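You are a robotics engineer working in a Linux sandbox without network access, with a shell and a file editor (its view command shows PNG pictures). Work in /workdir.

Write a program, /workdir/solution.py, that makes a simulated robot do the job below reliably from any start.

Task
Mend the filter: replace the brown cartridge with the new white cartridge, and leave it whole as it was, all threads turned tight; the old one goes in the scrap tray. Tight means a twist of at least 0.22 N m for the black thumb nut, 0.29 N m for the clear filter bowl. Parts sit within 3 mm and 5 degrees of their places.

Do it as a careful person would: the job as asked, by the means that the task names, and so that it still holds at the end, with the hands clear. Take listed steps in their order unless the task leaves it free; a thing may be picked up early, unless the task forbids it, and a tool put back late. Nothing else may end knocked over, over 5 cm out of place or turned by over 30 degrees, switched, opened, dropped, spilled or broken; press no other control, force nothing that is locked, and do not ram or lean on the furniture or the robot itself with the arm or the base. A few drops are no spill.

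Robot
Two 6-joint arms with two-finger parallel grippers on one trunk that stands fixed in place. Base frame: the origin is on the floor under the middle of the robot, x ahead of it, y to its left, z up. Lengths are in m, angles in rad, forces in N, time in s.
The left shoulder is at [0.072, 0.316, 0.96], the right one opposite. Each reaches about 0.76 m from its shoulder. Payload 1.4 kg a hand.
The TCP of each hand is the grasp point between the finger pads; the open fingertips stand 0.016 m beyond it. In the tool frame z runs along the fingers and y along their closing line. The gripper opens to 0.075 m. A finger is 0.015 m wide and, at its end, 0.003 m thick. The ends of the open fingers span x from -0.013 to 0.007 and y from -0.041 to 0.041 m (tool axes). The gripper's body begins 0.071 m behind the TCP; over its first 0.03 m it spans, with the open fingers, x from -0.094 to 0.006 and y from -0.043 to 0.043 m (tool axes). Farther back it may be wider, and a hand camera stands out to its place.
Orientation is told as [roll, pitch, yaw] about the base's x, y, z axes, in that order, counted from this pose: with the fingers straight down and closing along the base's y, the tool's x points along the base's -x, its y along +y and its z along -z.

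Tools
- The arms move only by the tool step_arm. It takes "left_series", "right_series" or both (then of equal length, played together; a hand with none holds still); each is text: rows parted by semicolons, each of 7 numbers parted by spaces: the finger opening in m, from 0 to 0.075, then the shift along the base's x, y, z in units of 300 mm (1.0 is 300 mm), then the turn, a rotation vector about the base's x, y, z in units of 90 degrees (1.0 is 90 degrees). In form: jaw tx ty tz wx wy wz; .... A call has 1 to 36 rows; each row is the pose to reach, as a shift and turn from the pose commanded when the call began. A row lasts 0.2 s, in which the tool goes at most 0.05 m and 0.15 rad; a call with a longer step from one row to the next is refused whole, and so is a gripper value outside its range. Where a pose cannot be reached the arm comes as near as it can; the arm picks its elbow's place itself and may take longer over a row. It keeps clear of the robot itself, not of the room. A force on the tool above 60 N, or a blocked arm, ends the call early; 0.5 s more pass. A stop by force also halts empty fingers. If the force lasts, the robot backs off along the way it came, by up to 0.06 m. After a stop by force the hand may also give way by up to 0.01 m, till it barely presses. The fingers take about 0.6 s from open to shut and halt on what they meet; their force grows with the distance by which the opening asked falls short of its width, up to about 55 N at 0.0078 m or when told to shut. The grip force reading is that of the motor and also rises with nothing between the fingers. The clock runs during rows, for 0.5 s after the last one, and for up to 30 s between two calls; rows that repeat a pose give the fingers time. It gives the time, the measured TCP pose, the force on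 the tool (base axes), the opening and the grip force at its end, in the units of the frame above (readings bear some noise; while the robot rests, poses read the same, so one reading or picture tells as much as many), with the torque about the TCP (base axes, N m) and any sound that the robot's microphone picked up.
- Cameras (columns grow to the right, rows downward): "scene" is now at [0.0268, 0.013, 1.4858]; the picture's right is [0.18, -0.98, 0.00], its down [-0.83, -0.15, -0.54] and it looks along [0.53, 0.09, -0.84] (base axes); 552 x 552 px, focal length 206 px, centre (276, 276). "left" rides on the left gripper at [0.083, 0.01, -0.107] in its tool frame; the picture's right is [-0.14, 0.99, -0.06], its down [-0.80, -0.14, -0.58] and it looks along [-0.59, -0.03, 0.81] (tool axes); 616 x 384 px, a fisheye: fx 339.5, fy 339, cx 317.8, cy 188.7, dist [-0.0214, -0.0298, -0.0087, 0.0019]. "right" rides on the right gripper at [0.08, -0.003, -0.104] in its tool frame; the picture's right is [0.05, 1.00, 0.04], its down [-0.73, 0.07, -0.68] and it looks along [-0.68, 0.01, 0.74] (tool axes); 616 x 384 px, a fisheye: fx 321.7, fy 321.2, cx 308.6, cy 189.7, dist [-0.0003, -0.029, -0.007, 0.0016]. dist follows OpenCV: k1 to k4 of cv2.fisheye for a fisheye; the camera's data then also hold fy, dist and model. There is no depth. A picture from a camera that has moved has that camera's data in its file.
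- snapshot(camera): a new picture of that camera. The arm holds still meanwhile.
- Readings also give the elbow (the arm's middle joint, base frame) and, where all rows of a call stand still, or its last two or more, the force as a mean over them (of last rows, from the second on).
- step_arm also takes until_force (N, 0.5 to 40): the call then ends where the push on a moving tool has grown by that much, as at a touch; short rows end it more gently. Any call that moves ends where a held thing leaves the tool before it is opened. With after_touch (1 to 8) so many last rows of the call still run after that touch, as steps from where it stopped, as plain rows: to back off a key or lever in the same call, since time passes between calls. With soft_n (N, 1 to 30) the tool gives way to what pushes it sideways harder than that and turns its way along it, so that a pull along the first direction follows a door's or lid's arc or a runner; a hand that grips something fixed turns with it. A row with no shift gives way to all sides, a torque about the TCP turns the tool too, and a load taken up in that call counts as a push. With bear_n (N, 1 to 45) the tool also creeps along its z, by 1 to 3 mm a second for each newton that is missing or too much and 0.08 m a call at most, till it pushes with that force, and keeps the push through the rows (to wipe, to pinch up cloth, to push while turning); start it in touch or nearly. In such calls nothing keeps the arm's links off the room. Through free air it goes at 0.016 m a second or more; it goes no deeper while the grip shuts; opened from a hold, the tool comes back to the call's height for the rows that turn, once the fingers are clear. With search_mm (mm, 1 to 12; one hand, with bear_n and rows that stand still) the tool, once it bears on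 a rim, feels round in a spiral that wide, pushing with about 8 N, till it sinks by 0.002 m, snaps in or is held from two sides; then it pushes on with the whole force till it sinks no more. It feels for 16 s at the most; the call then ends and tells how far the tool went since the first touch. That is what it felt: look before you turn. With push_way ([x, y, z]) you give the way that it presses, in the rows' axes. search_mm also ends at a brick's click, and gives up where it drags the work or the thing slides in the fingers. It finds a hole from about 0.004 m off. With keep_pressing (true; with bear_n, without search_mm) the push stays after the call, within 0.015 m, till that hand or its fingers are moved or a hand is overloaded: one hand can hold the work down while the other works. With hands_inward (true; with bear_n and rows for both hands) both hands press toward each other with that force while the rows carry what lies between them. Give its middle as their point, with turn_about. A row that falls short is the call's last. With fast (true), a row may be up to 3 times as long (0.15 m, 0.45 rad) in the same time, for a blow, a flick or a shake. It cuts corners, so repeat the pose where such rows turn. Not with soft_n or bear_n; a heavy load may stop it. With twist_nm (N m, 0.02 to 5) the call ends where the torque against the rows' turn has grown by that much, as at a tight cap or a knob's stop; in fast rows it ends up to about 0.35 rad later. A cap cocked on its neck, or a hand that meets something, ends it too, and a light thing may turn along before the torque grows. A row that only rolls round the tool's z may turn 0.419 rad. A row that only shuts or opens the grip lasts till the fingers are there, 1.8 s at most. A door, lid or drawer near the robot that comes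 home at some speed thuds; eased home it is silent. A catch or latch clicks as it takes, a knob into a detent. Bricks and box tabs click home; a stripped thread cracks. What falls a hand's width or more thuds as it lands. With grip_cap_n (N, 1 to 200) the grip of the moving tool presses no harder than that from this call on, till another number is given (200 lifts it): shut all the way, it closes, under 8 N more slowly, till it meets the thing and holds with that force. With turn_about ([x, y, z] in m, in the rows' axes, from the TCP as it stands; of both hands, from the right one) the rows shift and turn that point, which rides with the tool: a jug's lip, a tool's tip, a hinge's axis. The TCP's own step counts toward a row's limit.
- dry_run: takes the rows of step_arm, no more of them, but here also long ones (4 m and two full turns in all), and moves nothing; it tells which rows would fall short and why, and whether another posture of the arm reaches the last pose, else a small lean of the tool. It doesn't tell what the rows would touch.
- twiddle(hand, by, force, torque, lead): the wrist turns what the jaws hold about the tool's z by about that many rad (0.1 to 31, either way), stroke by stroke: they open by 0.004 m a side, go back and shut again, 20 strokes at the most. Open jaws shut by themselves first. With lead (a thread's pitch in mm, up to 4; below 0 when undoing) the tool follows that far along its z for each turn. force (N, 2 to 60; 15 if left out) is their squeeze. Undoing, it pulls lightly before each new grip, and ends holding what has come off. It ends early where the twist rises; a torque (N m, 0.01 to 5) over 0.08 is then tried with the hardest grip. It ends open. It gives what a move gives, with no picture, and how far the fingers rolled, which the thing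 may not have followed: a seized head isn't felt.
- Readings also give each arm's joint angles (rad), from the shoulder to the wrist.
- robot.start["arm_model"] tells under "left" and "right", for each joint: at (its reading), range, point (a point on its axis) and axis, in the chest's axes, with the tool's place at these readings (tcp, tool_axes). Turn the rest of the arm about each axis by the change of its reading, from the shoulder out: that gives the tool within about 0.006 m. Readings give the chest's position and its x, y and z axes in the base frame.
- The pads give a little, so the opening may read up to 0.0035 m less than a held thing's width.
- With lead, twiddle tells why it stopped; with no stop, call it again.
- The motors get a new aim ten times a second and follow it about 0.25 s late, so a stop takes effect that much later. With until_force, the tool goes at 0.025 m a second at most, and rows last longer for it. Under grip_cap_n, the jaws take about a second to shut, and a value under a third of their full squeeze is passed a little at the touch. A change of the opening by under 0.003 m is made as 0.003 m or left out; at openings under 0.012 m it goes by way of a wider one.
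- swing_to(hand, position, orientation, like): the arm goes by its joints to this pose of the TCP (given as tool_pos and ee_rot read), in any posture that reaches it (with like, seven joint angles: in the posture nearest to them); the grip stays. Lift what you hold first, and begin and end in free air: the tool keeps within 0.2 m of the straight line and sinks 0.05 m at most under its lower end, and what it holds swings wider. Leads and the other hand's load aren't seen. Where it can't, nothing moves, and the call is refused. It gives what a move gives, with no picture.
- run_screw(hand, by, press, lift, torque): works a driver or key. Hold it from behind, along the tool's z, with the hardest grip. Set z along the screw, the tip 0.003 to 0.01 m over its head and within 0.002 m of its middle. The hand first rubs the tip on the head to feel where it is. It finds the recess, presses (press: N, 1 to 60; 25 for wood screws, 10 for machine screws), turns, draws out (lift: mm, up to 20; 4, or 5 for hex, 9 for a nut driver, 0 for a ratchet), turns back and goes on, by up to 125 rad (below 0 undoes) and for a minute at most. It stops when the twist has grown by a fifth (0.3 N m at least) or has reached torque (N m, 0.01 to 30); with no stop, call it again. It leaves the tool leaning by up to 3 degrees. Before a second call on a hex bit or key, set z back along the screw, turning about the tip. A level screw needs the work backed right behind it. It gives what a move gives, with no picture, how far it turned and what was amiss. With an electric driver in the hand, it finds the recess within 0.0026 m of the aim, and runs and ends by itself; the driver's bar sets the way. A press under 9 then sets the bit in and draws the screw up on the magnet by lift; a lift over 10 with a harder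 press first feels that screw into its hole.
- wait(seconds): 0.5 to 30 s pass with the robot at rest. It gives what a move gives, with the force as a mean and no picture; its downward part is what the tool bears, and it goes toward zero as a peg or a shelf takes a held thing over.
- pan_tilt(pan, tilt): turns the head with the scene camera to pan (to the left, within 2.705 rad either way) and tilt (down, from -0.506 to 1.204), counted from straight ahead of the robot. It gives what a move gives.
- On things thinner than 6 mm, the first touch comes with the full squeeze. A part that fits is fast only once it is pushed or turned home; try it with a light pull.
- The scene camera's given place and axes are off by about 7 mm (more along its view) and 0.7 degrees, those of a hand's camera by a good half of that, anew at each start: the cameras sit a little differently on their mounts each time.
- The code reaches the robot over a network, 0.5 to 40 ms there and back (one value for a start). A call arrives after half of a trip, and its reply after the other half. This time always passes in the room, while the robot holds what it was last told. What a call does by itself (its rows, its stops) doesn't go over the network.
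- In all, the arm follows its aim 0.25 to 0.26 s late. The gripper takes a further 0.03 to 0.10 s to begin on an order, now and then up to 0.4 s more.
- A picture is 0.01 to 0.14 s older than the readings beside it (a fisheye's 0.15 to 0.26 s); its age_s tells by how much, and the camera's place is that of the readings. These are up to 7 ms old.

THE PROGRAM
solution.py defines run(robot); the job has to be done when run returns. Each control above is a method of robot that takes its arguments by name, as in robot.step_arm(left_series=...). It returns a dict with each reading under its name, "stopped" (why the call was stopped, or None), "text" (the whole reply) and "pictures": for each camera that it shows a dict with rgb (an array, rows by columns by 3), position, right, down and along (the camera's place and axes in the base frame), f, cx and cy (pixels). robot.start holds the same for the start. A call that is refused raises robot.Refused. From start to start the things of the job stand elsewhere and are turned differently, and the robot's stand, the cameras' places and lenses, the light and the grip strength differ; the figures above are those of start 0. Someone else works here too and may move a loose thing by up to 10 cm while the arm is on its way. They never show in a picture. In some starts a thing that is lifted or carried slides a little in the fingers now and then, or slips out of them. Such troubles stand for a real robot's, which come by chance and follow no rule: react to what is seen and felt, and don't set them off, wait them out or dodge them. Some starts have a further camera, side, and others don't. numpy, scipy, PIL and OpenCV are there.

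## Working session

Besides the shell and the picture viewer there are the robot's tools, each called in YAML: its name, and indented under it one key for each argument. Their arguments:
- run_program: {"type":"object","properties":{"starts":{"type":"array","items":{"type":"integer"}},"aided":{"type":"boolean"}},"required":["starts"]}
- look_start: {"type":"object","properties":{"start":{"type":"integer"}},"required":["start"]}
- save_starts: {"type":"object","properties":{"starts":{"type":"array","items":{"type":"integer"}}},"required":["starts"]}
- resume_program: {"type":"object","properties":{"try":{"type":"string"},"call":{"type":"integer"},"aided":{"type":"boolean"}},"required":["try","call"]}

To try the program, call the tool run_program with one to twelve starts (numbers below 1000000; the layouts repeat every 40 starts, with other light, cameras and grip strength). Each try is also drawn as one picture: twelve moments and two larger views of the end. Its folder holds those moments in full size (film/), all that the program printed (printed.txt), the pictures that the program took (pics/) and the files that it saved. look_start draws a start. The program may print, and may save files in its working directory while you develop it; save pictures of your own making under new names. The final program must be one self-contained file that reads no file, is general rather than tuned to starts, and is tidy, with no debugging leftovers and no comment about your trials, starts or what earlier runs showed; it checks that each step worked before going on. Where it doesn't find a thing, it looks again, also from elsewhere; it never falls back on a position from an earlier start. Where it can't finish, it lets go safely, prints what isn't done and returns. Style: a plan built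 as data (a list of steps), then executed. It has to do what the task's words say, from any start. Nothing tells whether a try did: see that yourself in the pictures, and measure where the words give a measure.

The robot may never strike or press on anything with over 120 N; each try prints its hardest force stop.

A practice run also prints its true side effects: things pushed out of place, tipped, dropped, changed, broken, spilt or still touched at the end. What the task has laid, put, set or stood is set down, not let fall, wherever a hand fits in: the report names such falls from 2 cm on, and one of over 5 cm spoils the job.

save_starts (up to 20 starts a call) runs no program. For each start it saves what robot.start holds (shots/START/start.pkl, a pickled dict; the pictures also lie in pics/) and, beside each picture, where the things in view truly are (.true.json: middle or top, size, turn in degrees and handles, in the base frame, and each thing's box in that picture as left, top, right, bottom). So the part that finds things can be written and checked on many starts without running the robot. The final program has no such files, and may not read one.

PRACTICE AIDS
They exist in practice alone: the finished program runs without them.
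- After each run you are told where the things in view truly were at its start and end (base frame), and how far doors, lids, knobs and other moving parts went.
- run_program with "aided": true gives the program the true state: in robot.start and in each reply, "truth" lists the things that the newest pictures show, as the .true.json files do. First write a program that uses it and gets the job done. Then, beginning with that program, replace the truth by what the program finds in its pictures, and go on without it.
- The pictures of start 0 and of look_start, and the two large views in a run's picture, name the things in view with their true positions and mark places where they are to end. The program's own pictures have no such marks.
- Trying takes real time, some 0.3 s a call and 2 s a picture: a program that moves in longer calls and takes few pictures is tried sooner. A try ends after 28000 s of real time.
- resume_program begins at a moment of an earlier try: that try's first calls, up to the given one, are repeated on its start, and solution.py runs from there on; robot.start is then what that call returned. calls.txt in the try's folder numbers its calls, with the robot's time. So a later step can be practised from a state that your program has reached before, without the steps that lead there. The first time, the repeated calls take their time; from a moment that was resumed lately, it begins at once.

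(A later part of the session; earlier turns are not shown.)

```bash
cd /workdir && cat src/i_look.py src/j_carry.py
```

```text
# --------------------------------------------------------------------------
# Looking
# --------------------------------------------------------------------------

SURE, FOUND, PLAUSIBLE = 0.55, 0.42, 0.35  # the share of a part's edges that a picture has to bear out

# Spreads of a part's pose: shift, lean and yaw.
ROUGHLY = np.array([0.02, 0.02, 0.0, 0.0, 0.0, 0.15])
NUDGED = np.array([0.003, 0.003, 0.0, 0.0, 0.0, 0.03])
RAISED = np.array([0.0, 0.0, 0.002, 0.0, 0.0, 0.0])
LEANING = np.array([0.0, 0.0, 0.004, 0.15, 0.15, 0.0])
GRIPPED = np.array([0.001, 0.002, 0.001, 0.01, 0.01, 0.03])
SLID = np.array([0.003, 0.001, 0.005, 0.01, 0.06, 0.06])

# Views of a part: the hand's yaw from its arm's bearing, its pitch and its distance.
SEARCH_VIEWS = [(0.0, 0.3, 0.19), (0.8, 0.3, 0.24), (-0.8, 0.3, 0.24)]
STUDY_VIEWS = [(0.8, 0.2, 0.15), (-0.8, 0.2, 0.15), (0.0, 0.7, 0.13)]
CLOSE_VIEW, TRAY_VIEW, ROD_VIEW = (0.4, 0.55, 0.11), (0.0, 0.4, 0.21), (-0.3, 0.7, 0.17)
OVERVIEWS = [(0.0, 1.05), (0.25, 0.95), (-0.25, 0.95), (0.0, 1.2)]  # the scene camera's pan and tilt


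def take_picture(rig, arm):
    belief = rig.belief
    picture = Picture(rig.robot.snapshot(camera=arm.side)["pictures"][arm.side])
    arm.pictures += 1
    if arm.pictures <= 2:
        belief.adopt(fit_outline(belief, picture, arm.side, []))
    picture.pose = belief.camera(arm.side)
    cover(picture, bulk(rig.other(arm)))
    return picture


def take_overview(rig):
    pan, tilt = OVERVIEWS[rig.overviews % len(OVERVIEWS)]
    rig.overviews += 1
    rig.call("pan_tilt", pan=pan, tilt=tilt)
    rig.call("wait", seconds=0.5)
    picture = Picture(rig.robot.snapshot(camera="scene")["pictures"]["scene"])
    cover(picture, np.vstack([bulk(rig.left), bulk(rig.right)]))
    return picture


def recognise(belief, picture, side, name):
    """Fit a part with all that it bears; where it is not as expected, allow that it has strayed."""
    names = [name, *belief.borne_by(name)]
    fit = fit_outline(belief, picture, side, names)
    if fit.score < SURE:
        doubting = deepcopy(belief)
        doubting.loosen(name, {"table": 4 * NUDGED, "head": RAISED, side: SLID}.get(belief.parents[name], 0.0))
        for each in belief.chains:
            doubting.loosen((each, "play"), ARM_ERRORS["play"][1])
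        strayed = fit_outline(doubting, picture, side, names)
        fit = strayed if strayed.score > fit.score + 0.08 else fit
    if fit.score > PLAUSIBLE:
        belief.adopt(fit)
    return fit.score > PLAUSIBLE


def missing(rig, arm, *names):
    """Take a picture and tell which of these parts it does not show about where they should be."""
    picture = take_picture(rig, arm)
    return [name for name in names if not recognise(rig.belief, picture, arm.side, name)]


def check(rig, arm, *names):
    absent = missing(rig, arm, *names)
    if absent:
        rig.lost.update(absent)
        raise Trouble(f"the {TITLES[absent[0]]} is not where it should be")


def check_from_both_sides(rig, arm, *names):
    """The other hand's view adds depth, but may well be barred."""
    check(rig, arm, *names)
    missing(rig, rig.other(arm), *names)


def face(rig, arm, point, view):
    """Bring a hand's camera to a view of a point, or as near to that view as there is room for."""
    obstacles, (yaw, pitch, distance) = Obstacles(rig, arm), view

    def pose(change):
        axes = pointing(bearing(arm, point) + yaw + change[0], pitch + change[1])
        return frame(axes, point - axes @ [-0.02, 0, distance + 0.06 * change[2]])

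    changes = [(more_yaw, more_pitch, farther) for more_yaw in YAWS for more_pitch in np.arange(-0.6, 0.7, 0.15)
               for farther in (0, 1, 2)]
    travel(rig, arm, pose(easiest(changes, lambda change: 2 * obstacles.strain([pose(change)], arm.gap), "looking", norm)))


def locate_tray(rig, arm):
    for _ in range(3):
        expected = rig.bench.tray
        face(rig, arm, np.r_[expected, rig.belief.table], TRAY_VIEW)
        rig.bench.lay_tray(take_picture(rig, arm), rig.belief.table)
        if norm(rig.bench.tray - expected) < 0.04:
            return
    raise Trouble("the views of the scrap tray do not agree")


def likely_places(rig, picture, name):
    """Where a picture has a part's colours, away from the parts that are accounted for."""
    belief, picture = rig.belief, deepcopy(picture)
    for other in set(SHAPES) - {name, *belief.borne_by(name)}:
        cover(picture, part_spheres(belief, other))
    likely = (distance_to(rig.bench.top) < 0.03) & (rig.bench.from_leaflet > 0)
    finder, height = {"head": (filter_places, 0.0), "nut": (nut_places, 0.01),
                      "bowl": (cap_places, 0.025)}.get(name, (cap_places, 0.045))
    return finder(picture, belief.table + height, likely)


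def guesses(rig, picture, name):
    """The parents, poses and spreads that a lost part may have."""
    belief, last = rig.belief, rig.belief.middle(name)[:2]
    places = [last] + [place for place in likely_places(rig, picture, name) if norm(place - last) > 0.03]
    if name == "head":
        for place in places + [last + 0.07 * level(angle)[:2] for angle in np.arange(6) * np.pi / 3]:
            yield "table", [*place, 0, 0, 0, belief.get(name)[5]], ROUGHLY
        yield "table", [*last, 0.005, 0, 0, belief.get(name)[5]], ROUGHLY + LEANING
        return
    if norm(last - belief.point("head")[:2]) < 0.05:
        height = SEATS[name] + (THREADS[name].length if name in THREADS else 0.0)
        yield "head", [0, 0, height, 0, 0, 0], NUDGED / 3 + RAISED
    leans = [np.zeros(2)] + [np.pi / 2 * level(angle)[:2] for angle in np.arange(0, 6.2, np.pi / 6)] + [[np.pi, 0]]
    for lean in leans if name in THREADS else leans[:7]:  # a cartridge's two ends are alike
        for place in places:
            pose = resting(belief, name, turn([*lean, 0]), np.r_[place, rig.bench.floor(place)])
            yield "table", [*pose[:3, 3], *lean, 0], ROUGHLY + (LEANING if abs(pose[2, 2]) < 0.5 else RAISED)


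def with_ports(belief, picture, side):
    """The best fit of the whole filter over all the ways that its ports may point."""
    def turned(angle):
        trial = deepcopy(belief)
        trial.reset("head", belief.get("head")[5] + angle, 0.1, [5])
        return trial

    def score(trial):
        return Outline(trial, picture, side, ["ports"], trial.mean).refine(trial, trial.mean, (3, 2, 1.5, 1)).score

    best = max(map(turned, np.radians(np.arange(-90, 90, 10))), key=score)
    return fit_outline(best, picture, side, ["head", *belief.borne_by("head")])


def has_room(belief, name):
    others = set(SHAPES) - {name, *belief.borne_by(name)}
    return all(gap_between(part_spheres(belief, name), part_spheres(belief, other)) > -0.02 for other in others)


def search(rig, arm, name):
    """Take a picture, believe the guess about a part that it bears out best, and tell whether one will do."""
    belief, picture, side = rig.belief, take_picture(rig, arm), arm.side
    picture.covered |= hand_mask(picture, inverse(belief.mount(side)), arm.gap, 6)
    names = [name, *(each for each in belief.borne_by(name) if each != "ports")]
    best, best_parent = Fit(FOUND - 0.02, None, None, 0), None
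    for parent, six, spread in guesses(rig, picture, name):
        trial = deepcopy(belief)
        trial.put(name, parent, six, spread)
        fit = fit_outline(trial, picture, side, names, tries=2)
        fit = fit._replace(score=fit.score * fit.count / (fit.count + 15))  # a few edges fit anywhere
        trial.adopt(fit)
        if fit.score > best.score + 0.02 and (parent == "head" or has_room(trial, name)):
            best, best_parent = fit, parent
        if name == "head" and best.score > SURE:
            break
    if best_parent:
        belief.adopt(best)
        belief.parents[name] = best_parent
        if name == "head":
            belief.adopt(with_ports(belief, picture, side))
    return best_parent is not None


def haunts(rig, arm, name):
    """Points and views for seeking a part: where it was, then wherever the scene camera hints at it."""
    last = rig.belief.middle(name)
    for view in SEARCH_VIEWS:
        yield last, view
    park(rig, arm)
    for place in likely_places(rig, take_overview(rig), name):
        yield np.r_[place, last[2]], SEARCH_VIEWS[0]


def find(rig, arm, name):
    """Seek a part till two views agree on where it is."""
    for point, view in haunts(rig, arm, name):
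        face(rig, arm, point, view)
        if search(rig, arm, name):
            found = rig.belief.middle(name)
            if name != "head":
                face(rig, arm, found, CLOSE_VIEW)
            if name == "head" or search(rig, arm, name) and norm(rig.belief.middle(name) - found) < 0.03:
                rig.lost.discard(name)
                return
    raise Trouble(f"the {TITLES[name]} is not to be found")


def study(rig, arm):
    """See the filter from several sides, which shows how the arm's readings are off."""
    find(rig, arm, "head")
    for view in STUDY_VIEWS:
        face(rig, arm, rig.belief.middle("head"), view)
        check(rig, arm, "head")


# --------------------------------------------------------------------------
# Picking up and setting down
# --------------------------------------------------------------------------

FILTER_WEIGHT = 7.0
STEEPEST = (-0.58, 0.8)  # how far a hand near the table can pitch either way


def holds(arm, name):
    return abs(arm.gap - GRIPS[name].width * arm.belief.size) < 0.004 and arm.jaw < arm.gap - 0.0005


def holds_port(rig):
    return rig.right.jaw == 0 and not rig.right.part and 0.02 < rig.right.gap / rig.belief.size < 0.028


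def close_on(rig, arm, name):
    belief = rig.belief
    if name == "head" and not belief.get("home").any():
        belief.mark_home()
    rig.set_jaw(arm, 0.0, GRIPS[name].force)
    if not holds(arm, name):
        rig.lost.add(name)
        raise Trouble(f"the {TITLES[name]} is not between the fingers")
    belief.hang(name, arm.side)
    belief.loosen(name, GRIPPED)
    arm.burden = PULL * FILTER_WEIGHT * (name == "head")


def check_grip(rig, arm, name, *others):
    """See how a part sits in the fingers by now."""
    if not holds(arm, name):
        raise Trouble(f"the {TITLES[name]} has slipped out")
    rig.belief.loosen(name, SLID / 10)
    check(rig, arm, name, *others)


def straddle(rig, arm, name, yaw, pitch=0.0):
    """Bring the open fingers around a part."""
    belief = rig.belief
    whole = "head" if belief.parents[name] == "head" else name

    def seen_grip():
        check(rig, arm, whole)
        hand = hand_on(belief, name, belief.pose(name), yaw, pitch)
        if norm(offset(planned, hand)[:3]) > 0.015:
            rig.lost.add(whole)
            raise Trouble(f"the {TITLES[whole]} has moved")
        return hand

    planned = hand_on(belief, name, belief.pose(name), yaw, pitch)
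    arm.jaw = max(arm.jaw, GRIPS[name].opening)
    travel(rig, arm, backed(planned, 0.05))
    hand, arm.jaw = seen_grip(), GRIPS[name].opening
    if norm(offset(planned, hand)[:3]) > 0.004:
        rig.reach(arm, backed(hand, 0.045))
        hand = seen_grip()
    rig.reach(arm, hand, 0.002, 0.015)
    hand = seen_grip()
    if norm(offset(arm.pose, hand)[:3]) > 0.002:
        rig.reach(arm, hand, 0.0015)


def lift(rig, arm, name):
    belief, foot = rig.belief, rig.belief.point(name)
    pose, height = arm.pose, lift_needed(belief, name, foot)
    if over_head(belief, name, foot):
        pose = carrying(arm, name, frame(EYE, [*belief.point("head")[:2], foot[2]]), yaw_of(pose))
    if height > 0.003:
        rig.reach(arm, shifted(pose, UP * height), 0.0025, 0.012)


def take(rig, arm, name, goal):
    """Have a part in the hand and free of what it sat on, in a grip that will do at the goal."""
    if arm.part != name:
        straddle(rig, arm, name, *choose_grip(rig, arm, name, goal))
        close_on(rig, arm, name)
    lift(rig, arm, name)
    check_grip(rig, arm, name)


def bring_over(rig, arm, name, goal, height):
    """Carry a part to a height over its goal, and tell the hand's yaw."""
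    yaw = choose_yaw(rig, arm, name, goal)
    travel(rig, arm, carrying(arm, name, shifted(goal, UP * height), yaw))
    return yaw


def lower(rig, arm, name, goal, yaw):
    """Lower a part towards its goal till something bears it, and tell how far over the goal that is."""
    while arm.burden.any():
        arm.burden = np.maximum(arm.burden - 3 * PULL, 0)
        rig.glide(arm, carrying(arm, name, goal, yaw), 0.004)
    for depth in (0.005, 0.01, 0.015, 0.02, 0.025):
        rig.glide(arm, carrying(arm, name, shifted(goal, -UP * depth), yaw), 0.006, rest=2)
        height = rig.belief.point(name)[2] - goal[2, 3]
        if height + depth > 0.003:
            return height
    raise Trouble(f"nothing bears the {TITLES[name]}")


def release(rig, arm, opening):
    """Open the fingers and draw them back from whatever is between them."""
    arm.burden = NO_LOAD
    rig.relax(arm)
    spheres = placed_spheres(inverse(arm.pose), np.vstack([part_spheres(rig.belief, name) for name in SHAPES]))
    depths = [0.7 * radius - z for x, y, z, radius in spheres if abs(x + 0.02) < 0.04 and abs(y) < 0.03 and z > -0.06]
    clear = backed(arm.pose, 0.03 + max([0.02, *depths]))
    rig.set_jaw(arm, opening)
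    rig.glide(arm, clear, 0.015, rest=3)


def set_down(rig, arm, name, goal, yaw):
    """Stand a part that hovers over its goal on it."""
    belief = rig.belief
    check_grip(rig, arm, name)
    rig.reach(arm, carrying(arm, name, shifted(goal, UP * 0.008), yaw), stride=0.015)
    if lower(rig, arm, name, goal, yaw) > 0.011:
        raise Trouble(f"something lies where the {TITLES[name]} is to stand")
    belief.hang(name, "table")
    belief.reset(name, [goal[2, 3] - belief.table, 0, 0], [0.002 * (name != "head"), 0, 0], [2, 3, 4])
    belief.loosen(name, NUDGED)
    release(rig, arm, GRIPS[name].opening)
    check(rig, arm, name)


def shift_part(rig, arm, name, goal):
    take(rig, arm, name, goal)
    goal = shifted(goal, UP * (rig.belief.table - goal[2, 3]))
    set_down(rig, arm, name, goal, bring_over(rig, arm, name, goal, 0.018))


def lose(rig, name):
    """Note that a part has left the hand, and is to be sought under it."""
    belief = rig.belief
    belief.put(name, "table", [*belief.middle(name)[:2], 0, 0, 0, heading(belief.pose(name)[:3, 0])], ROUGHLY)
    rig.lost.add(name)


def lay_down(rig, arm, tip=0.0):
    """Lay what a hand holds on the bare table by feel, pitched by an angle about the fingers' closing line."""
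    belief, name = rig.belief, arm.part
    rotation = turn(-tip * arm.pose[:3, 1]) @ belief.pose(name)[:3, :3]
    spot = rig.station[:3, 3] if name == "head" else choose_parking(rig, arm, name)
    goal = resting(belief, name, rotation, spot)
    lift(rig, arm, name)
    lower(rig, arm, name, goal, bring_over(rig, arm, name, goal, 0.025))
    lose(rig, name)
    release(rig, arm, GRIPS[name].opening)


def turn_up(rig, arm, name):
    """Give a fallen part a quarter turn towards upright, or else bring it to where that can be done."""
    belief, obstacles = rig.belief, Obstacles(rig, arm, [name])
    pose = belief.pose(name)
    if abs(pose[2, 2]) < 0.7:
        ways = [(heading(pose[:3, 2]), *STEEPEST), (heading(-pose[:3, 2]), *STEEPEST[::-1])]
    else:
        ways = [(bearing(arm, pose[:3, 3]) + yaw, *pitches) for yaw in YAWS for pitches in (STEEPEST, STEEPEST[::-1])]
    ways += [(yaw, pitch, pitch) for yaw, _, _ in ways for pitch in (0.0, 0.4)]

    def strain(way):
        hand = hand_on(belief, name, pose, *way[:2])
        return obstacles.strain([hand, backed(hand, 0.05)], GRIPS[name].opening)

    yaw, first, last = easiest(ways, strain, f"standing the {TITLES[name]} up", lambda way: 1.2 * (way[1] == way[2]))
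    straddle(rig, arm, name, yaw, first)
    close_on(rig, arm, name)
    lay_down(rig, arm, last - first)


def recover(rig, arm, name):
    """Find a part if it is lost, and stand it up if it has fallen over."""
    belief = rig.belief
    for _ in range(6):
        if arm.part == name and (name in rig.lost or belief.pose(name)[2, 2] < 0.9):
            lay_down(rig, arm)
        if name in rig.lost:
            find(rig, arm, name)
        if belief.pose(name)[2, 2] > 0.8:
            return
        turn_up(rig, arm, name)
    raise Trouble(f"the {TITLES[name]} does not stay upright")


def on_head(belief, height):
    return frame(EYE, belief.point("head", height))


def centre_over_head(rig, arm, name, height, yaw, within):
    """Hold a part at a height on the head's axis, as both hands' cameras see it."""
    belief = rig.belief
    for slack in (0.0003, 0.0006, 0.0009, 0.0011, 0.0013):
        rig.reach(arm, carrying(arm, name, on_head(belief, height), yaw), within, 0.012)
        check_from_both_sides(rig, arm, name, "head")
        if norm((belief.point(name) - belief.point("head"))[:2]) < within + slack:
            return
    raise Trouble(f"the {TITLES[name]} does not come over the middle of the head")
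```

```bash
cd /workdir && cat src/k_screw.py src/l_steps.py src/m_run.py src/z_run.py
```

```text
# --------------------------------------------------------------------------
# Turning threads: the left hand turns, the right one holds the head
# --------------------------------------------------------------------------

SEATED = 0.2  # a twist in N m that a running thread does not give
NEARLY_HOME = 0.004  # a part that stops higher over its seat has not run down its thread


def arc(point, first, last, rise=0.0, step=0.3):
    """Poses of the hand that turn it about the upright line through a point."""
    shares = np.linspace(0, 1, int(abs(last - first) / step) + 2)[1:]
    return [grip_pose(point + UP * rise * share, first + (last - first) * share) for share in shares]


def twist(rig):
    """The clockwise torque of the left hand, by its wrist's give and by the motors, whichever is less."""
    arm = rig.left
    clockwise = -arm.chain.links(arm.joints)[2][5, 2]
    torques = np.array([clockwise * STIFFNESS[5] * (arm.aim - arm.joints)[5], rig.reply["left_torque"][2]])
    friction = np.array([STIFFNESS[5] * arm.trail[5], 0.08])
    return min(torques - np.clip(torques, -friction, friction), key=abs)


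def stroke(rig, name, first, last, jaw, rise, pull, step=0.3):
    """Open, swing to one yaw, close and turn to another; tell how far the hand has risen in the turn."""
    arm, point = rig.left, rig.belief.point(name, GRIPS[name].height)
    back = arm.path(arc(point, yaw_of(arm.pose), first))
    swing = [arm.aim] + arm.aims(back)
    for joints in back:
        arm.pass_through(joints)
    turning = arm.aims(arm.path(arc(point, first, last, rise, step)), PULL * pull)
    aims = swing + swing[-1:] * 3 + turning + turning[-1:] * 2
    jaws = [GRIPS[name].opening] * (len(swing) + 1) + [jaw] * (len(turning) + 4)
    rig.play(arm, aims, jaws, fast=True, grip_cap_n=200)
    if not holds_port(rig):
        raise Trouble("the head has slipped from the right hand")
    if arm.gap < GRIPS[name].width * rig.belief.size - 0.004:
        lose(rig, name)
        raise Trouble(f"the {TITLES[name]} is not between the fingers")
    return arm.pose[2, 3] - point[2]


def thread_height(belief, name):
    """How far a part is over its seat."""
    return belief.get(name)[2] - SEATS[name]


def note_turn(belief, name, angle):
    travel_along = THREADS[name].pitch * angle / (2 * np.pi)
    height = np.clip(thread_height(belief, name) + travel_along, -0.001, THREADS[name].length + 0.002)
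    belief.mean[belief.slots[name][2]] = SEATS[name] + height
    belief.loosen(name, [0, 0, travel_along, 0, 0, 0])
    belief.loosen("head", NUDGED / 3)


def height_over_head(belief, name):
    return (belief.point(name) - belief.point("head"))[2] / belief.size


def comes_off(rig, name):
    """Try whether the gripped part follows the hand up."""
    belief, arm, start = rig.belief, rig.left, rig.left.pose
    rig.glide(arm, shifted(start, UP * 0.008), 0.004, rest=3)
    if arm.pose[2, 3] > start[2, 3] + 0.004:
        on_thread = belief.get(name)
        belief.put(name, "left", [-GRIP_LINE[0], 0, -GRIPS[name].height * belief.size, 0, 0, 0], GRIPPED + RAISED)
        top = SEATS[name] + THREADS[name].length
        if not missing(rig, arm, name) and height_over_head(belief, name) > top + 0.003:
            return True
        belief.put(name, "head", on_thread, RAISED)
    rig.glide(arm, hand_on(belief, name, belief.pose(name), yaw_of(start)), 0.004)
    return False


def unscrew(rig, name):
    """Turn a part back, pulling lightly, till it is free in the hand."""
    belief, arm, thread = rig.belief, rig.left, THREADS[name]
    first, last = sweep(rig, belief.pose("head"))
    straddle(rig, arm, name, first)
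    jaw = GRIPS[name].width * belief.size - 0.005
    for count in range(int(3.5 * np.pi * thread.length / thread.pitch / (last - first))):
        if count == 0 or twist(rig) < -SEATED:
            rise = stroke(rig, name, first, last, 0.0, 0.003, 3.0, 0.08)
        else:
            rise = stroke(rig, name, first, last, jaw, 0.003, 3.0)
        note_turn(belief, name, last - first)
        if rise > 0.0045 and comes_off(rig, name):
            return
        if count % 4 == 0:
            belief.loosen("head", NUDGED)
            check(rig, arm, "head")
    raise Trouble(f"the {TITLES[name]} does not come off")


def start_thread(rig, name):
    """Set a part squarely on its thread and give it a first turn."""
    belief, arm, thread = rig.belief, rig.left, THREADS[name]
    last, first = sweep(rig, belief.pose("head"))
    top = SEATS[name] + thread.length
    take(rig, arm, name, on_head(belief, top))
    if norm(belief.get(name)[3:5]) > 0.12 or abs(belief.get(name)[0] + GRIP_LINE[0]) > 0.008:
        shift_part(rig, arm, name, frame(EYE, choose_parking(rig, arm, name)))  # for a straighter grip
        take(rig, arm, name, on_head(belief, top))
    clear = lift_needed(belief, name, belief.point("head")) / belief.size
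    travel(rig, arm, carrying(arm, name, on_head(belief, clear), first - 0.2))
    check_grip(rig, arm, name, "head")
    if name == "bowl":
        centre_over_head(rig, arm, name, clear - 0.005, first - 0.2, 0.002)
    centre_over_head(rig, arm, name, top + 0.008, first, 0.0009)
    rig.glide(arm, carrying(arm, name, on_head(belief, top - 0.001), first), 0.003, -3 * PULL, rest=2)
    start, axis = arm.pose, belief.point("head")
    turning = [spun(start, axis, angle) for angle in np.linspace(0, last - first, 15)[1:]]
    rig.follow(arm, arm.path(turning), -4 * PULL, rest=3)
    belief.loosen("head", NUDGED / 3)
    belief.loosen(name, GRIPPED)
    check_from_both_sides(rig, arm, name, "head")
    if height_over_head(belief, name) > top + 0.0012:
        raise Trouble(f"the {TITLES[name]} has not sunk onto its thread")
    belief.put(name, "head", [0, 0, height_over_head(belief, name), 0, 0, 0], RAISED / 2)


def run_down(rig, name):
    """Turn a part down to its seat, in a grip so light that it slips there."""
    belief, arm, thread = rig.belief, rig.left, THREADS[name]
    last, first = sweep(rig, belief.pose("head"))
    jaw = arm.gap - thread.squeeze
    for count in range(int(3 * np.pi * thread.length / thread.pitch / (first - last))):
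        stroke(rig, name, first, last, jaw, thread.pitch * (last - first) / (2 * np.pi), -1.5 * (count < 3))
        note_turn(belief, name, last - first)
        if twist(rig) > SEATED:
            break
        if count % 4 == 3:
            check(rig, arm, "head")
    rig.relax(arm)
    rig.set_jaw(arm, GRIPS[name].opening)
    check_seat(rig, name)


def check_seat(rig, name):
    rig.belief.loosen("head", NUDGED)
    check_from_both_sides(rig, rig.left, "head", name)
    if thread_height(rig.belief, name) > NEARLY_HOME:
        raise Trouble(f"the {TITLES[name]} has not run down its thread")


def tighten(rig, name):
    """Turn a part on in the hardest grip, little by little, till its twist is well over what is asked."""
    belief, arm, thread = rig.belief, rig.left, THREADS[name]
    last, first = sweep(rig, belief.pose("head"))
    for _ in range(8):
        yaw = first - 0.03
        stroke(rig, name, first, yaw, 0.0, 0.0, 0.0)
        point, firm = belief.point(name, GRIPS[name].height), 0
        while yaw > last and firm < 2:
            step = np.clip((thread.torque - twist(rig)) / 4, 0.025, 0.12)
            rig.follow(arm, arm.path([grip_pose(point, yaw - step)]), rest=2)
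            yaw, firm = yaw - step, firm + 1 if twist(rig) > thread.torque else 0
        rig.relax(arm)
        note_turn(belief, name, yaw - first)
        belief.loosen("head", NUDGED)
        if firm == 2:
            return
        check(rig, arm, "head")
    raise Trouble(f"the {TITLES[name]} does not get tight")


# --------------------------------------------------------------------------
# The steps of the job
# --------------------------------------------------------------------------

def survey(rig):
    belief = rig.belief
    for arm in (rig.left, rig.right):
        rig.play(arm, np.linspace(arm.joints, PARKED, 15)[1:])
    picture = take_overview(rig)
    rig.bench = Bench(picture, belief.table)
    caps = cap_places(picture, belief.table + 0.067, rig.bench.from_mat < 0.1)
    if not caps:
        raise Trouble("the white cartridge is not to be seen")
    belief.put("new", "table", [*caps[0], MAT_TOP, 0, 0, 0], ROUGHLY)
    belief.put("head", "table", [*rig.bench.filter_places[0], 0, 0, 0, 0], ROUGHLY)
    belief.put("old", "head", [0, 0, SEATS["old"], 0, 0, 0], NUDGED / 6)
    for name in THREADS:
        belief.put(name, "head", [0, 0, SEATS[name] + 0.0005, 0, 0, 0], RAISED / 2)


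def lay_out_work(rig):
    belief = rig.belief
    study(rig, rig.left)
    locate_tray(rig, rig.left)
    rig.station = choose_station(rig)
    wanted = heading(rig.station[:3, 0])  # either port will do, so the head's x is taken along the nearer one
    belief.mean[belief.slots["head"][5]] = wanted + wrapped(belief.get("head")[5] - wanted, np.pi)


def stands_at(belief, goal, shift, angle):
    way = offset(belief.pose("head"), goal)
    return belief.parents["head"] == "table" and norm(way[:2]) < shift and norm(way[3:]) < angle


def move_filter(rig, goal):
    recover(rig, rig.left, "head")
    if not stands_at(rig.belief, goal, 0.005, 0.05):
        shift_part(rig, rig.left, "head", goal)
    if not stands_at(rig.belief, goal, 0.012, 0.1):
        raise Trouble("the filter has come down beside its place")


def bring_filter(rig):
    move_filter(rig, rig.station)
    study(rig, rig.left)


def return_filter(rig):
    move_filter(rig, rig.belief.home if rig.belief.get("home").any() else rig.station)


def hold_head(rig):
    belief, arm = rig.belief, rig.right

    def hand(distance):
        return backed(port_pose(rig, belief.pose("head")), distance)

    if holds_port(rig):
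        way = offset(arm.pose, hand(0.0))
        if norm(way[:3]) < 0.007 and norm(way[3:]) < 0.17:
            return
        let_go_of_head(rig)
    if not rig.left.part:
        park(rig, rig.left)
    if arm.pictures < 4 or "head" in rig.lost:
        study(rig, arm)
    travel(rig, arm, hand(0.08))
    check(rig, arm, "head")
    if norm(offset(arm.pose, hand(0.08))[:3]) > 0.025:
        raise Trouble("the filter has moved")
    arm.jaw = PORT_OPENING
    rig.reach(arm, hand(0.03), 0.003, 0.015)
    check(rig, arm, "head")
    rig.reach(arm, hand(0.025), 0.0015)
    rig.glide(arm, hand(0.0), 0.006, rest=3)
    rig.set_jaw(arm, 0.0)
    if arm.gap > 0.028 * belief.size:  # a fingertip has caught the port's hexagon
        rig.set_jaw(arm, PORT_OPENING)
        belief.loosen("head", NUDGED)
        check(rig, arm, "head")
        rig.glide(arm, shifted(hand(0.0), 0.003 * belief.pose("head")[:3, 0]), rest=3)
        rig.set_jaw(arm, 0.0)
    rig.relax(arm)
    belief.loosen("head", NUDGED)
    if not holds_port(rig):
        raise Trouble("the port is not between the fingers")
    check(rig, arm, "head")


def let_go_of_head(rig):
    release(rig, rig.right, PORT_OPENING)
    rig.belief.loosen("head", NUDGED)
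    check(rig, rig.right, "head")
    rig.glide(rig.right, backed(rig.right.pose, 0.03))


def clear_hands(rig):
    if holds_port(rig):
        let_go_of_head(rig)
    for arm in (rig.left, rig.right):
        if arm.part:
            lay_down(rig, arm)
        park(rig, arm)


def take_off(rig, name):
    belief, arm = rig.belief, rig.left
    recover(rig, arm, "head")
    recover(rig, arm, name)
    if belief.parents[name] == "head":
        hold_head(rig)
        unscrew(rig, name)
    spot = choose_parking(rig, arm, name)
    if arm.part or norm(belief.point(name) - spot) > 0.025:
        shift_part(rig, arm, name, frame(EYE, spot))


def in_tray(rig):
    return rig.belief.parents["old"] == "table" and look_up(rig.bench.from_tray, rig.belief.middle("old")) < -0.015


def scrap_cartridge(rig):
    belief, arm = rig.belief, rig.left
    recover(rig, arm, "head")
    locate_tray(rig, arm)
    if "old" in rig.lost and not arm.part:
        find(rig, arm, "old")
    if not in_tray(rig):
        recover(rig, arm, "old")
        goal = frame(EYE, [*rig.bench.tray, belief.table + TRAY_FLOOR])
        take(rig, arm, "old", goal)
        set_down(rig, arm, "old", goal, bring_over(rig, arm, "old", goal, TRAY_RIM + 0.01))
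        locate_tray(rig, arm)
    if not in_tray(rig):
        raise Trouble("the brown cartridge is not in the scrap tray")


def feel_down_rod(rig, arm, height, yaw):
    """Let the white cartridge down to a height, trying a little to each side where it sticks."""
    belief = rig.belief
    for count in range(9):
        aside = 0.001 * np.sqrt(3 * count) * level(2.4 * count)
        if count:
            over = on_head(belief, height_over_head(belief, "new") + 0.006)
            rig.glide(arm, carrying(arm, "new", shifted(over, aside), yaw), 0.005)
        rig.glide(arm, carrying(arm, "new", shifted(on_head(belief, height), aside), yaw), 0.005, rest=2)
        if height_over_head(belief, "new") < height + 0.004:
            return
    raise Trouble("the white cartridge sticks on the rod")


def fit_cartridge(rig):
    belief = rig.belief
    arm = next((each for each in (rig.left, rig.right) if each.part), nearer_arm(rig, belief.point("new")))
    park(rig, rig.other(arm))
    recover(rig, arm, "head")
    recover(rig, arm, "new")
    if belief.parents["new"] != "head":
        goal = on_head(belief, SEATS["new"])
        take(rig, arm, "new", goal)
        yaw = bring_over(rig, arm, "new", goal, lift_needed(belief, "new", goal[:3, 3]) + 0.005)
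        face(rig, rig.other(arm), belief.point("head", 0.1), ROD_VIEW)
        check_grip(rig, arm, "new")
        check(rig, rig.other(arm), "head")
        centre_over_head(rig, arm, "new", ROD_TIP + 0.008, yaw, 0.0018)
        for height in (ROD_TIP - 0.009, ROD_TIP - 0.022, SEATS["new"] + 0.006):
            feel_down_rod(rig, arm, height, yaw)
        lower(rig, arm, "new", on_head(belief, SEATS["new"]), yaw)
        belief.put("new", "head", [0, 0, SEATS["new"], 0, 0, 0], NUDGED / 3)
        belief.loosen("head", NUDGED / 3)
        release(rig, arm, GRIPS["new"].opening)
    check_from_both_sides(rig, arm, "head", "new")


def screw_on(rig, name):
    belief, arm = rig.belief, rig.left
    recover(rig, arm, "head")
    recover(rig, arm, name)
    hold_head(rig)
    if belief.parents[name] == "head" and thread_height(belief, name) > NEARLY_HOME:
        unscrew(rig, name)
    if belief.parents[name] == "head":
        straddle(rig, arm, name, sweep(rig, belief.pose("head"))[1])
        rig.set_jaw(arm, 0.0, GRIPS[name].force)
    else:
        start_thread(rig, name)
    run_down(rig, name)
    tighten(rig, name)
    release(rig, arm, GRIPS[name].opening)
    check_seat(rig, name)


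Step = namedtuple("Step", "title action arguments", defaults=((),))

HANDS_AWAY = Step("take the hands away", clear_hands)
PLAN = [
    Step("look over the table", survey),
    Step("study the filter and choose a place to work", lay_out_work),
    Step("stand the filter where both hands reach it", bring_filter),
    Step("hold the filter's head", hold_head),
    Step("unscrew the bowl and set it aside", take_off, ("bowl",)),
    Step("unscrew the thumb nut and set it aside", take_off, ("nut",)),
    Step("let go of the head", clear_hands),
    Step("put the brown cartridge in the scrap tray", scrap_cartridge),
    Step("put the white cartridge on the rod", fit_cartridge),
    Step("hold the head again", hold_head),
    Step("screw the thumb nut on tight", screw_on, ("nut",)),
    Step("screw the bowl on tight", screw_on, ("bowl",)),
    Step("let go of the mended filter", clear_hands),
    Step("stand the filter back in its place", return_filter),
    HANDS_AWAY,
]


# --------------------------------------------------------------------------
# Carrying out the plan
# --------------------------------------------------------------------------

TRIES = 6


def take_stock(rig):
    """After a trouble: see what the hands still hold, and get them clear of the work."""
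    rig.call("wait", seconds=1.0)
    for arm in (rig.left, rig.right):
        name = arm.part
        if name and holds(arm, name):
            lift(rig, arm, name)
            rig.belief.loosen(name, 2 * SLID)
            rig.lost = rig.lost - {name} | set(missing(rig, arm, name))
        elif name:
            lose(rig, name)
            release(rig, arm, GRIPS[name].opening)
        elif not is_parked(arm) and not (arm is rig.right and holds_port(rig)):
            release(rig, arm, max(arm.gap + 0.012, PORT_OPENING))


def attempt(rig, step):
    """Every step picks up from wherever a trouble has left it."""
    for count in range(TRIES):
        try:
            if count:
                take_stock(rig)
            step.action(rig, *step.arguments)
            return True
        except (Trouble, ValueError, IndexError, cv2.error) as trouble:
            print(f"Trying to {step.title}: {trouble}")
    return False


def give_up(rig, undone):
    attempt(rig, HANDS_AWAY)
    print("Not done:", "; ".join(step.title for step in undone if step is not HANDS_AWAY) or HANDS_AWAY.title)


def run(robot):
    rig = Rig(robot)
    for index, step in enumerate(PLAN):
        if not attempt(rig, step):
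            give_up(rig, PLAN[index:])
            return
    print("The filter is mended.")
```

```bash
cd /workdir; cat t6.py; cat trace.py; cat st.py; cat sub.py; cat tb.sh sm.sh lk.sh
```

```text
from scenes import *
import dev
ims=[];labs=[]
E0=dev.easiest
def ez(ch,cost,what,d):
    c=E0(ch,cost,what,d);print('%.2f/%.2f'%(cost(c),d(c)),end=' ');return c
dev.easiest=ez
for s,P,t in scenes(only=[int(a) for a in sys.argv[1:]]):
    rig=P.rig;B=rig.belief;b=rig.bench=Bench(P,.74);L,R=rig.left,rig.right;t0=time.time();print(s,end=': ')
    B.put('head','table',[*b.filter_places[0],0,0,0,0],0);B.put('new','table',[*t['white cartridge']['centre'][:2],0,0,0,0],0)
    for n in('old','nut','bowl'): B.put(n,'head',[0,0,SEATS[n],0,0,0],0)
    im=sample(P.rgb,P.pixels(apply(inverse(P.pose),np.dstack([GRID,0*GRID[...,0]+.74]))))[...,::-1].astype('uint8').copy()
    try:
        H=choose_station(rig);B.put('head','table',unseat(shifted(H,-UP*.74)),0)
        c=lambda p:tuple(cells(p).astype(int))
        cv2.circle(im,c(H[:3,3]),9,(0,255,0),1);cv2.line(im,c(H[:3,3]),c(apply(H,[.065,0,0])),(0,255,0),2)
        R.joints=R.solve(port_pose(rig,H));B.moved('right',Posture(R.joints,R.sense,.03))
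        for n,r in(('bowl',7),('nut',3)):
            p=choose_parking(rig,L,n);B.put(n,'table',[*p[:2],0,0,0,0],0);cv2.circle(im,c(p),r,(255,0,0),1)
        print(H[:2,3],'L %.2f R %.2f edge %.3f'%(norm(H[:2,3]-L.chain.base[:2]),norm(H[:2,3]-R.chain.base[:2]),look_up(b.from_edges,H[:3,3])[0]),np.round(sweep(rig,H),2),'%.1fs'%(time.time()-t0))
    except Trouble as e: print(e)
    labs.append(s);ims.append(np.ascontiguousarray(im.transpose(1,0,2)[::-1,::-1][50:180,110:330].repeat(2,0).repeat(2,1)))
mont(ims,'v/a.png',3,labels=labs)
# dev instrumentation
import base64,zlib
RIG=None
def dump_belief(B):
    d={k:v for k,v in vars(B).items() if k!='chains'};d['postures']={k:tuple(v) for k,v in d['postures'].items()};return deepcopy(d)
def save(rig,name,step):
    g={k:v for k,v in vars(rig).items() if k not in('robot','belief','left','right','reply','bench')}
    pickle.dump((rig.robot.n,dump_belief(rig.belief),[{k:v for k,v in vars(a).items() if k not in('belief','chain')} for a in (rig.left,rig.right)],g,rig.start0,step,None if rig.bench is None else {k:(v.astype('float16') if getattr(v,'ndim',0)==2 and v.dtype!=bool else v) for k,v in vars(rig.bench).items()}),open(name+'.pkl','wb'))
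def newrig(robot):
    st=robot.start
    rig=Rig(robot);rig.start0=dict({k:v for k,v in st.items() if k not in('truth','text')},pictures={k:dict(v,rgb=np.zeros((4,4,3))) for k,v in st['pictures'].items()});return rig
def restore(robot,blob):
    n,d,A,g,st,step,b=pickle.loads(zlib.decompress(base64.b64decode(blob)));now=robot.start;robot.start=st;rig=newrig(robot);robot.n=n
    d['postures']={k:Posture(*v) for k,v in d['postures'].items()};vars(rig.belief).update(d);vars(rig).update(g)
    for a,v in zip((rig.left,rig.right),A): vars(a).update(v)
    if b: rig.bench=Bench.__new__(Bench);vars(rig.bench).update({k:(v.astype('float32') if getattr(v,'dtype',0)==np.float16 else v) for k,v in b.items()})
    return rig,step
def P(*a): print('#%d t%.0f'%(RIG.robot.n,getattr(RIG.robot,'t',0)),*a)
def mm(v): return np.array2string(np.asarray(v)*1000,precision=1,floatmode='fixed').replace('  ',' ').replace('  ',' ')
def tru(names):
    T=RIG.robot.truth
    return ' | '.join(f"{k} {T[TN[k]]['centre']} y{T[TN[k]]['yaw']:.0f} t{T[TN[k]]['tilt']}" for k in names if TN.get(k) in T)
def overlay(B,pic,side,names,tag):
    o=Outline(B,pic,side,names,B.mean);u=o.pixels(o.state);k=2
    if not hasattr(pic,'im'): pic.im=cv2.resize((255*(pic.rgb[...,::-1]/255)**.75).astype('uint8'),None,fx=k,fy=k,interpolation=cv2.INTER_CUBIC);pic.row=0
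    for p,kd in zip(u,o.kinds): cv2.circle(pic.im,(int(p[0]*k+k/2),int(p[1]*k+k/2)),1,[(0,255,0),(0,255,255),(0,0,255)][kd],-1)
    pic.row+=1;cv2.putText(pic.im,tag,(5,30+30*pic.row),0,1,(0,255,255),2);cv2.imwrite('fit%04d.jpg'%RIG.robot.n,pic.im)
def wrap(name):
    def deco(f):
        g=globals()[name];globals()[name]=lambda *a,**k:f(g,*a,**k)
    return deco
SC=[]
@wrap('fit_outline')
def _(g,*a,**k):
    f=g(*a,**k);SC.append('%.2f/%d'%(f.score,f.count));return f
@wrap('recognise')
def _(g,B,pic,side,name):
    RIG.robot.note(kind='look',n=RIG.robot.n,side=side,name=name,belief=dump_belief(B));SC.clear()
    rel=lambda:apply(inverse(B.tool(side)),B.middle(name));r0=rel()
    ok=g(B,pic,side,name);names=[name,*B.borne_by(name)]
    P('  look',side[0],name,*SC,'' if ok else 'FAIL',mm(rel()-r0),*['%s%s'%(n,mm(B.get(n)[2:3] if n in THREADS else B.get(n)[:2])) for n in names[1:] if n!='ports'],
      *(['hand',mm(B.get(name)[:5]),'head',mm(unseat(inverse(frame(EYE,B.point('head')))@B.pose(name))[:5])] if B.parents[name] in B.chains else []),'||',tru([n for n in names if n!='old' or len(names)==1]))
    overlay(B,pic,side,names,name+' '+' '.join(SC));return ok
PIC=[None]
@wrap('take_picture')
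def _(g,*a): PIC[0]=g(*a);return PIC[0]
@wrap('search')
def _(g,rig,arm,name):
    B=rig.belief;d=dump_belief(B);SC.clear();ok=g(rig,arm,name);RIG.robot.note(kind='search',n=RIG.robot.n,side=arm.side,name=name,belief=d)
    P('  search',arm.side[0],name,ok,len(SC),'first',SC[0],'top',*sorted(SC)[::-1][:4],B.parents[name],np.round(B.get(name),3),'||',tru([name]));overlay(B,PIC[0],arm.side,[name,*B.borne_by(name)],'search %s %s'%(name,max(SC)));return ok
def traced(step):
    def f(*a):
        try: step.action(*a)
        except Exception as e:
            P('TROUBLE',repr(e),'<'.join(x.name for x in traceback.extract_tb(e.__traceback__)[:0:-1] if x.name!='_'),'||',tru(TN))
            if not isinstance(e,Trouble): traceback.print_exc(file=sys.stdout)
            save(RIG,'x%d'%RIG.robot.n,PLAN.index(step));raise
    return step._replace(action=f)
@wrap('stroke')
def _(g,rig,name,first,last,jaw,*a):
    R0=rig.right.pose;r=g(rig,name,first,last,jaw,*a);L=rig.left
    P('  stroke %s %.2f>%.2f jaw %.1f gap %.1f rise %.1f lag6 %.0f Tz %.2f'%(name,first,last,jaw*1e3,L.gap*1e3,r*1e3,(L.aim-L.joints)[5]*1e3,rig.reply['left_torque'][2]),'gf',rig.reply['left_gripper_force'],'off',mm((apply(L.pose,GRIP_LINE)-rig.belief.point('head'))[:2]),'R',mm(offset(R0,rig.right.pose)),mm([rig.right.gap]));return r
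@wrap('locate_tray')
def _(g,rig,arm):
    t=rig.bench.tray;g(rig,arm);P('  tray',t,rig.bench.tray,'||',rig.robot.truth.get('scrap tray',{}).get('centre'))
LT=[0]
@wrap('twist')
def _(g,rig):
    r=g(rig);L=rig.left
    if LT[0]!=rig.robot.n and r>.15: P('  twist %.2f lag6 %.0f Tz %.2f yaw %.3f Ryaw %.3f'%(r,(L.aim-L.joints)[5]*1e3,rig.reply['left_torque'][2],yaw_of(L.pose),yaw_of(rig.right.pose)))
    LT[0]=rig.robot.n;return r
def loud(n):
    @wrap(n)
    def _(g,*a,**k):
        r=g(*a,**k);P(' ',n,*[x for x in a if isinstance(x,str)],'->',unseat(r) if np.shape(r)==(4,4) else np.round(r,4) if r is not None and not isinstance(r,bool) else r);return r
for n in('choose_station','choose_parking','choose_grip','choose_yaw','lower','comes_off','take_stock','turn_up','lay_down','let_go_of_head','feel_down_rod'): loud(n)
_call=Rig.call
def call(self,control,**k):
    r=_call(self,control,**k)
    x=[l for l in r['text'].split('\n') if l.split(':')[0].split('_')[0] not in('t','left','right','chest position','chest axes','head pan, tilt') and 'joints allow' not in l]
    if x or r['stopped']: P('  TEXT',r['stopped'],x)
    return r
Rig.call=call
def main(robot):
    global RIG
    rig,first=restore(robot,BLOB) if 'BLOB' in globals() else (newrig(robot),0)
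    RIG=rig;t0=time.time()
    for i,step in list(enumerate(PLAN))[first:globals().get('LAST',99)]:
        save(rig,'s%d'%i,i);P('STEP',i,step.title,'real %.0f cpu %.0f'%(time.time()-t0,time.process_time()),'size %.3f table %.4f'%(rig.belief.size,rig.belief.table))
        if 'HOOK' in globals(): HOOK(rig,i)
        if not attempt(rig,traced(step)): P('GAVE UP');give_up(rig,PLAN[i:]);return
    save(rig,'s%d'%(i+1),i+1);P('DONE',tru(TN))
from dev import *
import dev
class Fake:
    class Refused(Exception): pass
def state(f):
    n,d,A,g,st,step,b=pickle.load(open(f,'rb'));robot=Fake();robot.start=st;rig=Rig(robot)
    d['postures']={k:Posture(*v) for k,v in d['postures'].items()};vars(rig.belief).update(d);vars(rig).update(g)
    for a,v in zip((rig.left,rig.right),A): vars(a).update(v)
    if b: rig.bench=Bench.__new__(Bench);vars(rig.bench).update({k:(v.astype('float32') if getattr(v,'dtype',0)==np.float16 else v) for k,v in b.items()})
    return rig
def sub(f,a,b,c=1):
    f=f if '/' in f or f.endswith('.py') else __import__('glob').glob('/workdir/src/%s_*.py'%f)[0]
    s=open(f).read();assert a in s,(f,a);assert c==0 or s.count(a)==1,(f,a,s.count(a));open(f,'w').write(s.replace(a,b))
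# tb.sh RUN...: troubles only
for r in "$@"; do echo "== $r $(tail -1 $r/out.txt | cut -c1-14)"; grep "TROUBLE\|TEXT\|GAVE\|Error" $r/out.txt | sed "s/ out of reach, approached as far as the arm can//; s/TROUBLE Trouble//; s/ ||.*//; s/; the commanded pose.*//" | cut -c1-150 | awk '{k=$0; sub(/^#[0-9]+ t[0-9]+/,"",k); if(k!=p)print; p=k}' | head -12; done
# sm.sh RUN [width]: short summary
grep -v "  look\|stroke\|twist\|^Trying\|choose_yaw\|take_stock\|feel_down\|let_go_of" runs/$1/out.txt | sed 's/ out of reach, approached as far as the arm can//; s/ real [0-9]* cpu.*//; s/  */ /g' | cut -c1-${2:-150}
# lk.sh RUN a b [pattern] [width]
awk -v a=$2 -v b=$3 '/^#/{n=substr($1,2)+0; if(n>=a&&n<=b)print}' runs/$1/out.txt | grep -- "${4:-look}" | sed 's/  */ /g; s/ | .*//; s/\[ /[/g; s/ look//' | cut -c1-${5:-150}
```

```bash
cd /workdir && ./tb.sh runs/027*; ls runs | tail -8
```

```text
== runs/027_start0 real time 893.
#184 t421 ('there is no room for placing the white cartridge') easiest<choose_yaw<<lambda><bring_over<fit_cartridge
#210 t449 GAVE UP
== runs/027_start21 real time 282.
#30 t52 ('something lies where the filter is to stand') set_down<shift_part<move_filter<bring_filter
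#49 t78 ('the filter is not where it should be') check<set_down<shift_part<move_filter<bring_filter
#67 t118 ('the filter is not to be found') find<recover<move_filter<bring_filter
#83 t154 ('there is no room for looking') easiest<face<find<recover<move_filter<bring_filter
#99 t191 ('the filter is not to be found') find<recover<move_filter<bring_filter
#117 t232 ('there is no room for looking') easiest<face<find<recover<move_filter<bring_filter
#117 t232 GAVE UP
== runs/027_start31 real time 1695
== runs/027_start37 real time 1005
#161 t383 ('the left arm finds no free way') route<travel<bring_over<shift_part<take_off
#176 t405 GAVE UP
== runs/027_start5 real time 1900
#281 t546 ('the thumb nut has not sunk onto its thread') start_thread<screw_on
#377 t764 ('the bowl has moved') seen_grip<straddle<take<start_thread<screw_on
== runs/027_start7 real time 1055
#75 t154   TEXT None ["left hand: row 1 (row 1: the arm can't take that pose from this posture; short by 0.0 m and 0.052 rad)"]
#237 t526 ('the thumb nut is not where it should be') check<seen_grip<straddle<take<start_thread<screw_on
#243 t534 TROUBLE error("OpenCV(4.12.0) /io/opencv/modules/imgproc/src/imgwarp.cpp:1703: error: (-215:Assertion failed) !_map1.empty() in function 're
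#267 t562 GAVE UP
026_start0
026_start14
027_start0
027_start21
027_start31
027_start37
027_start5
027_start7
```

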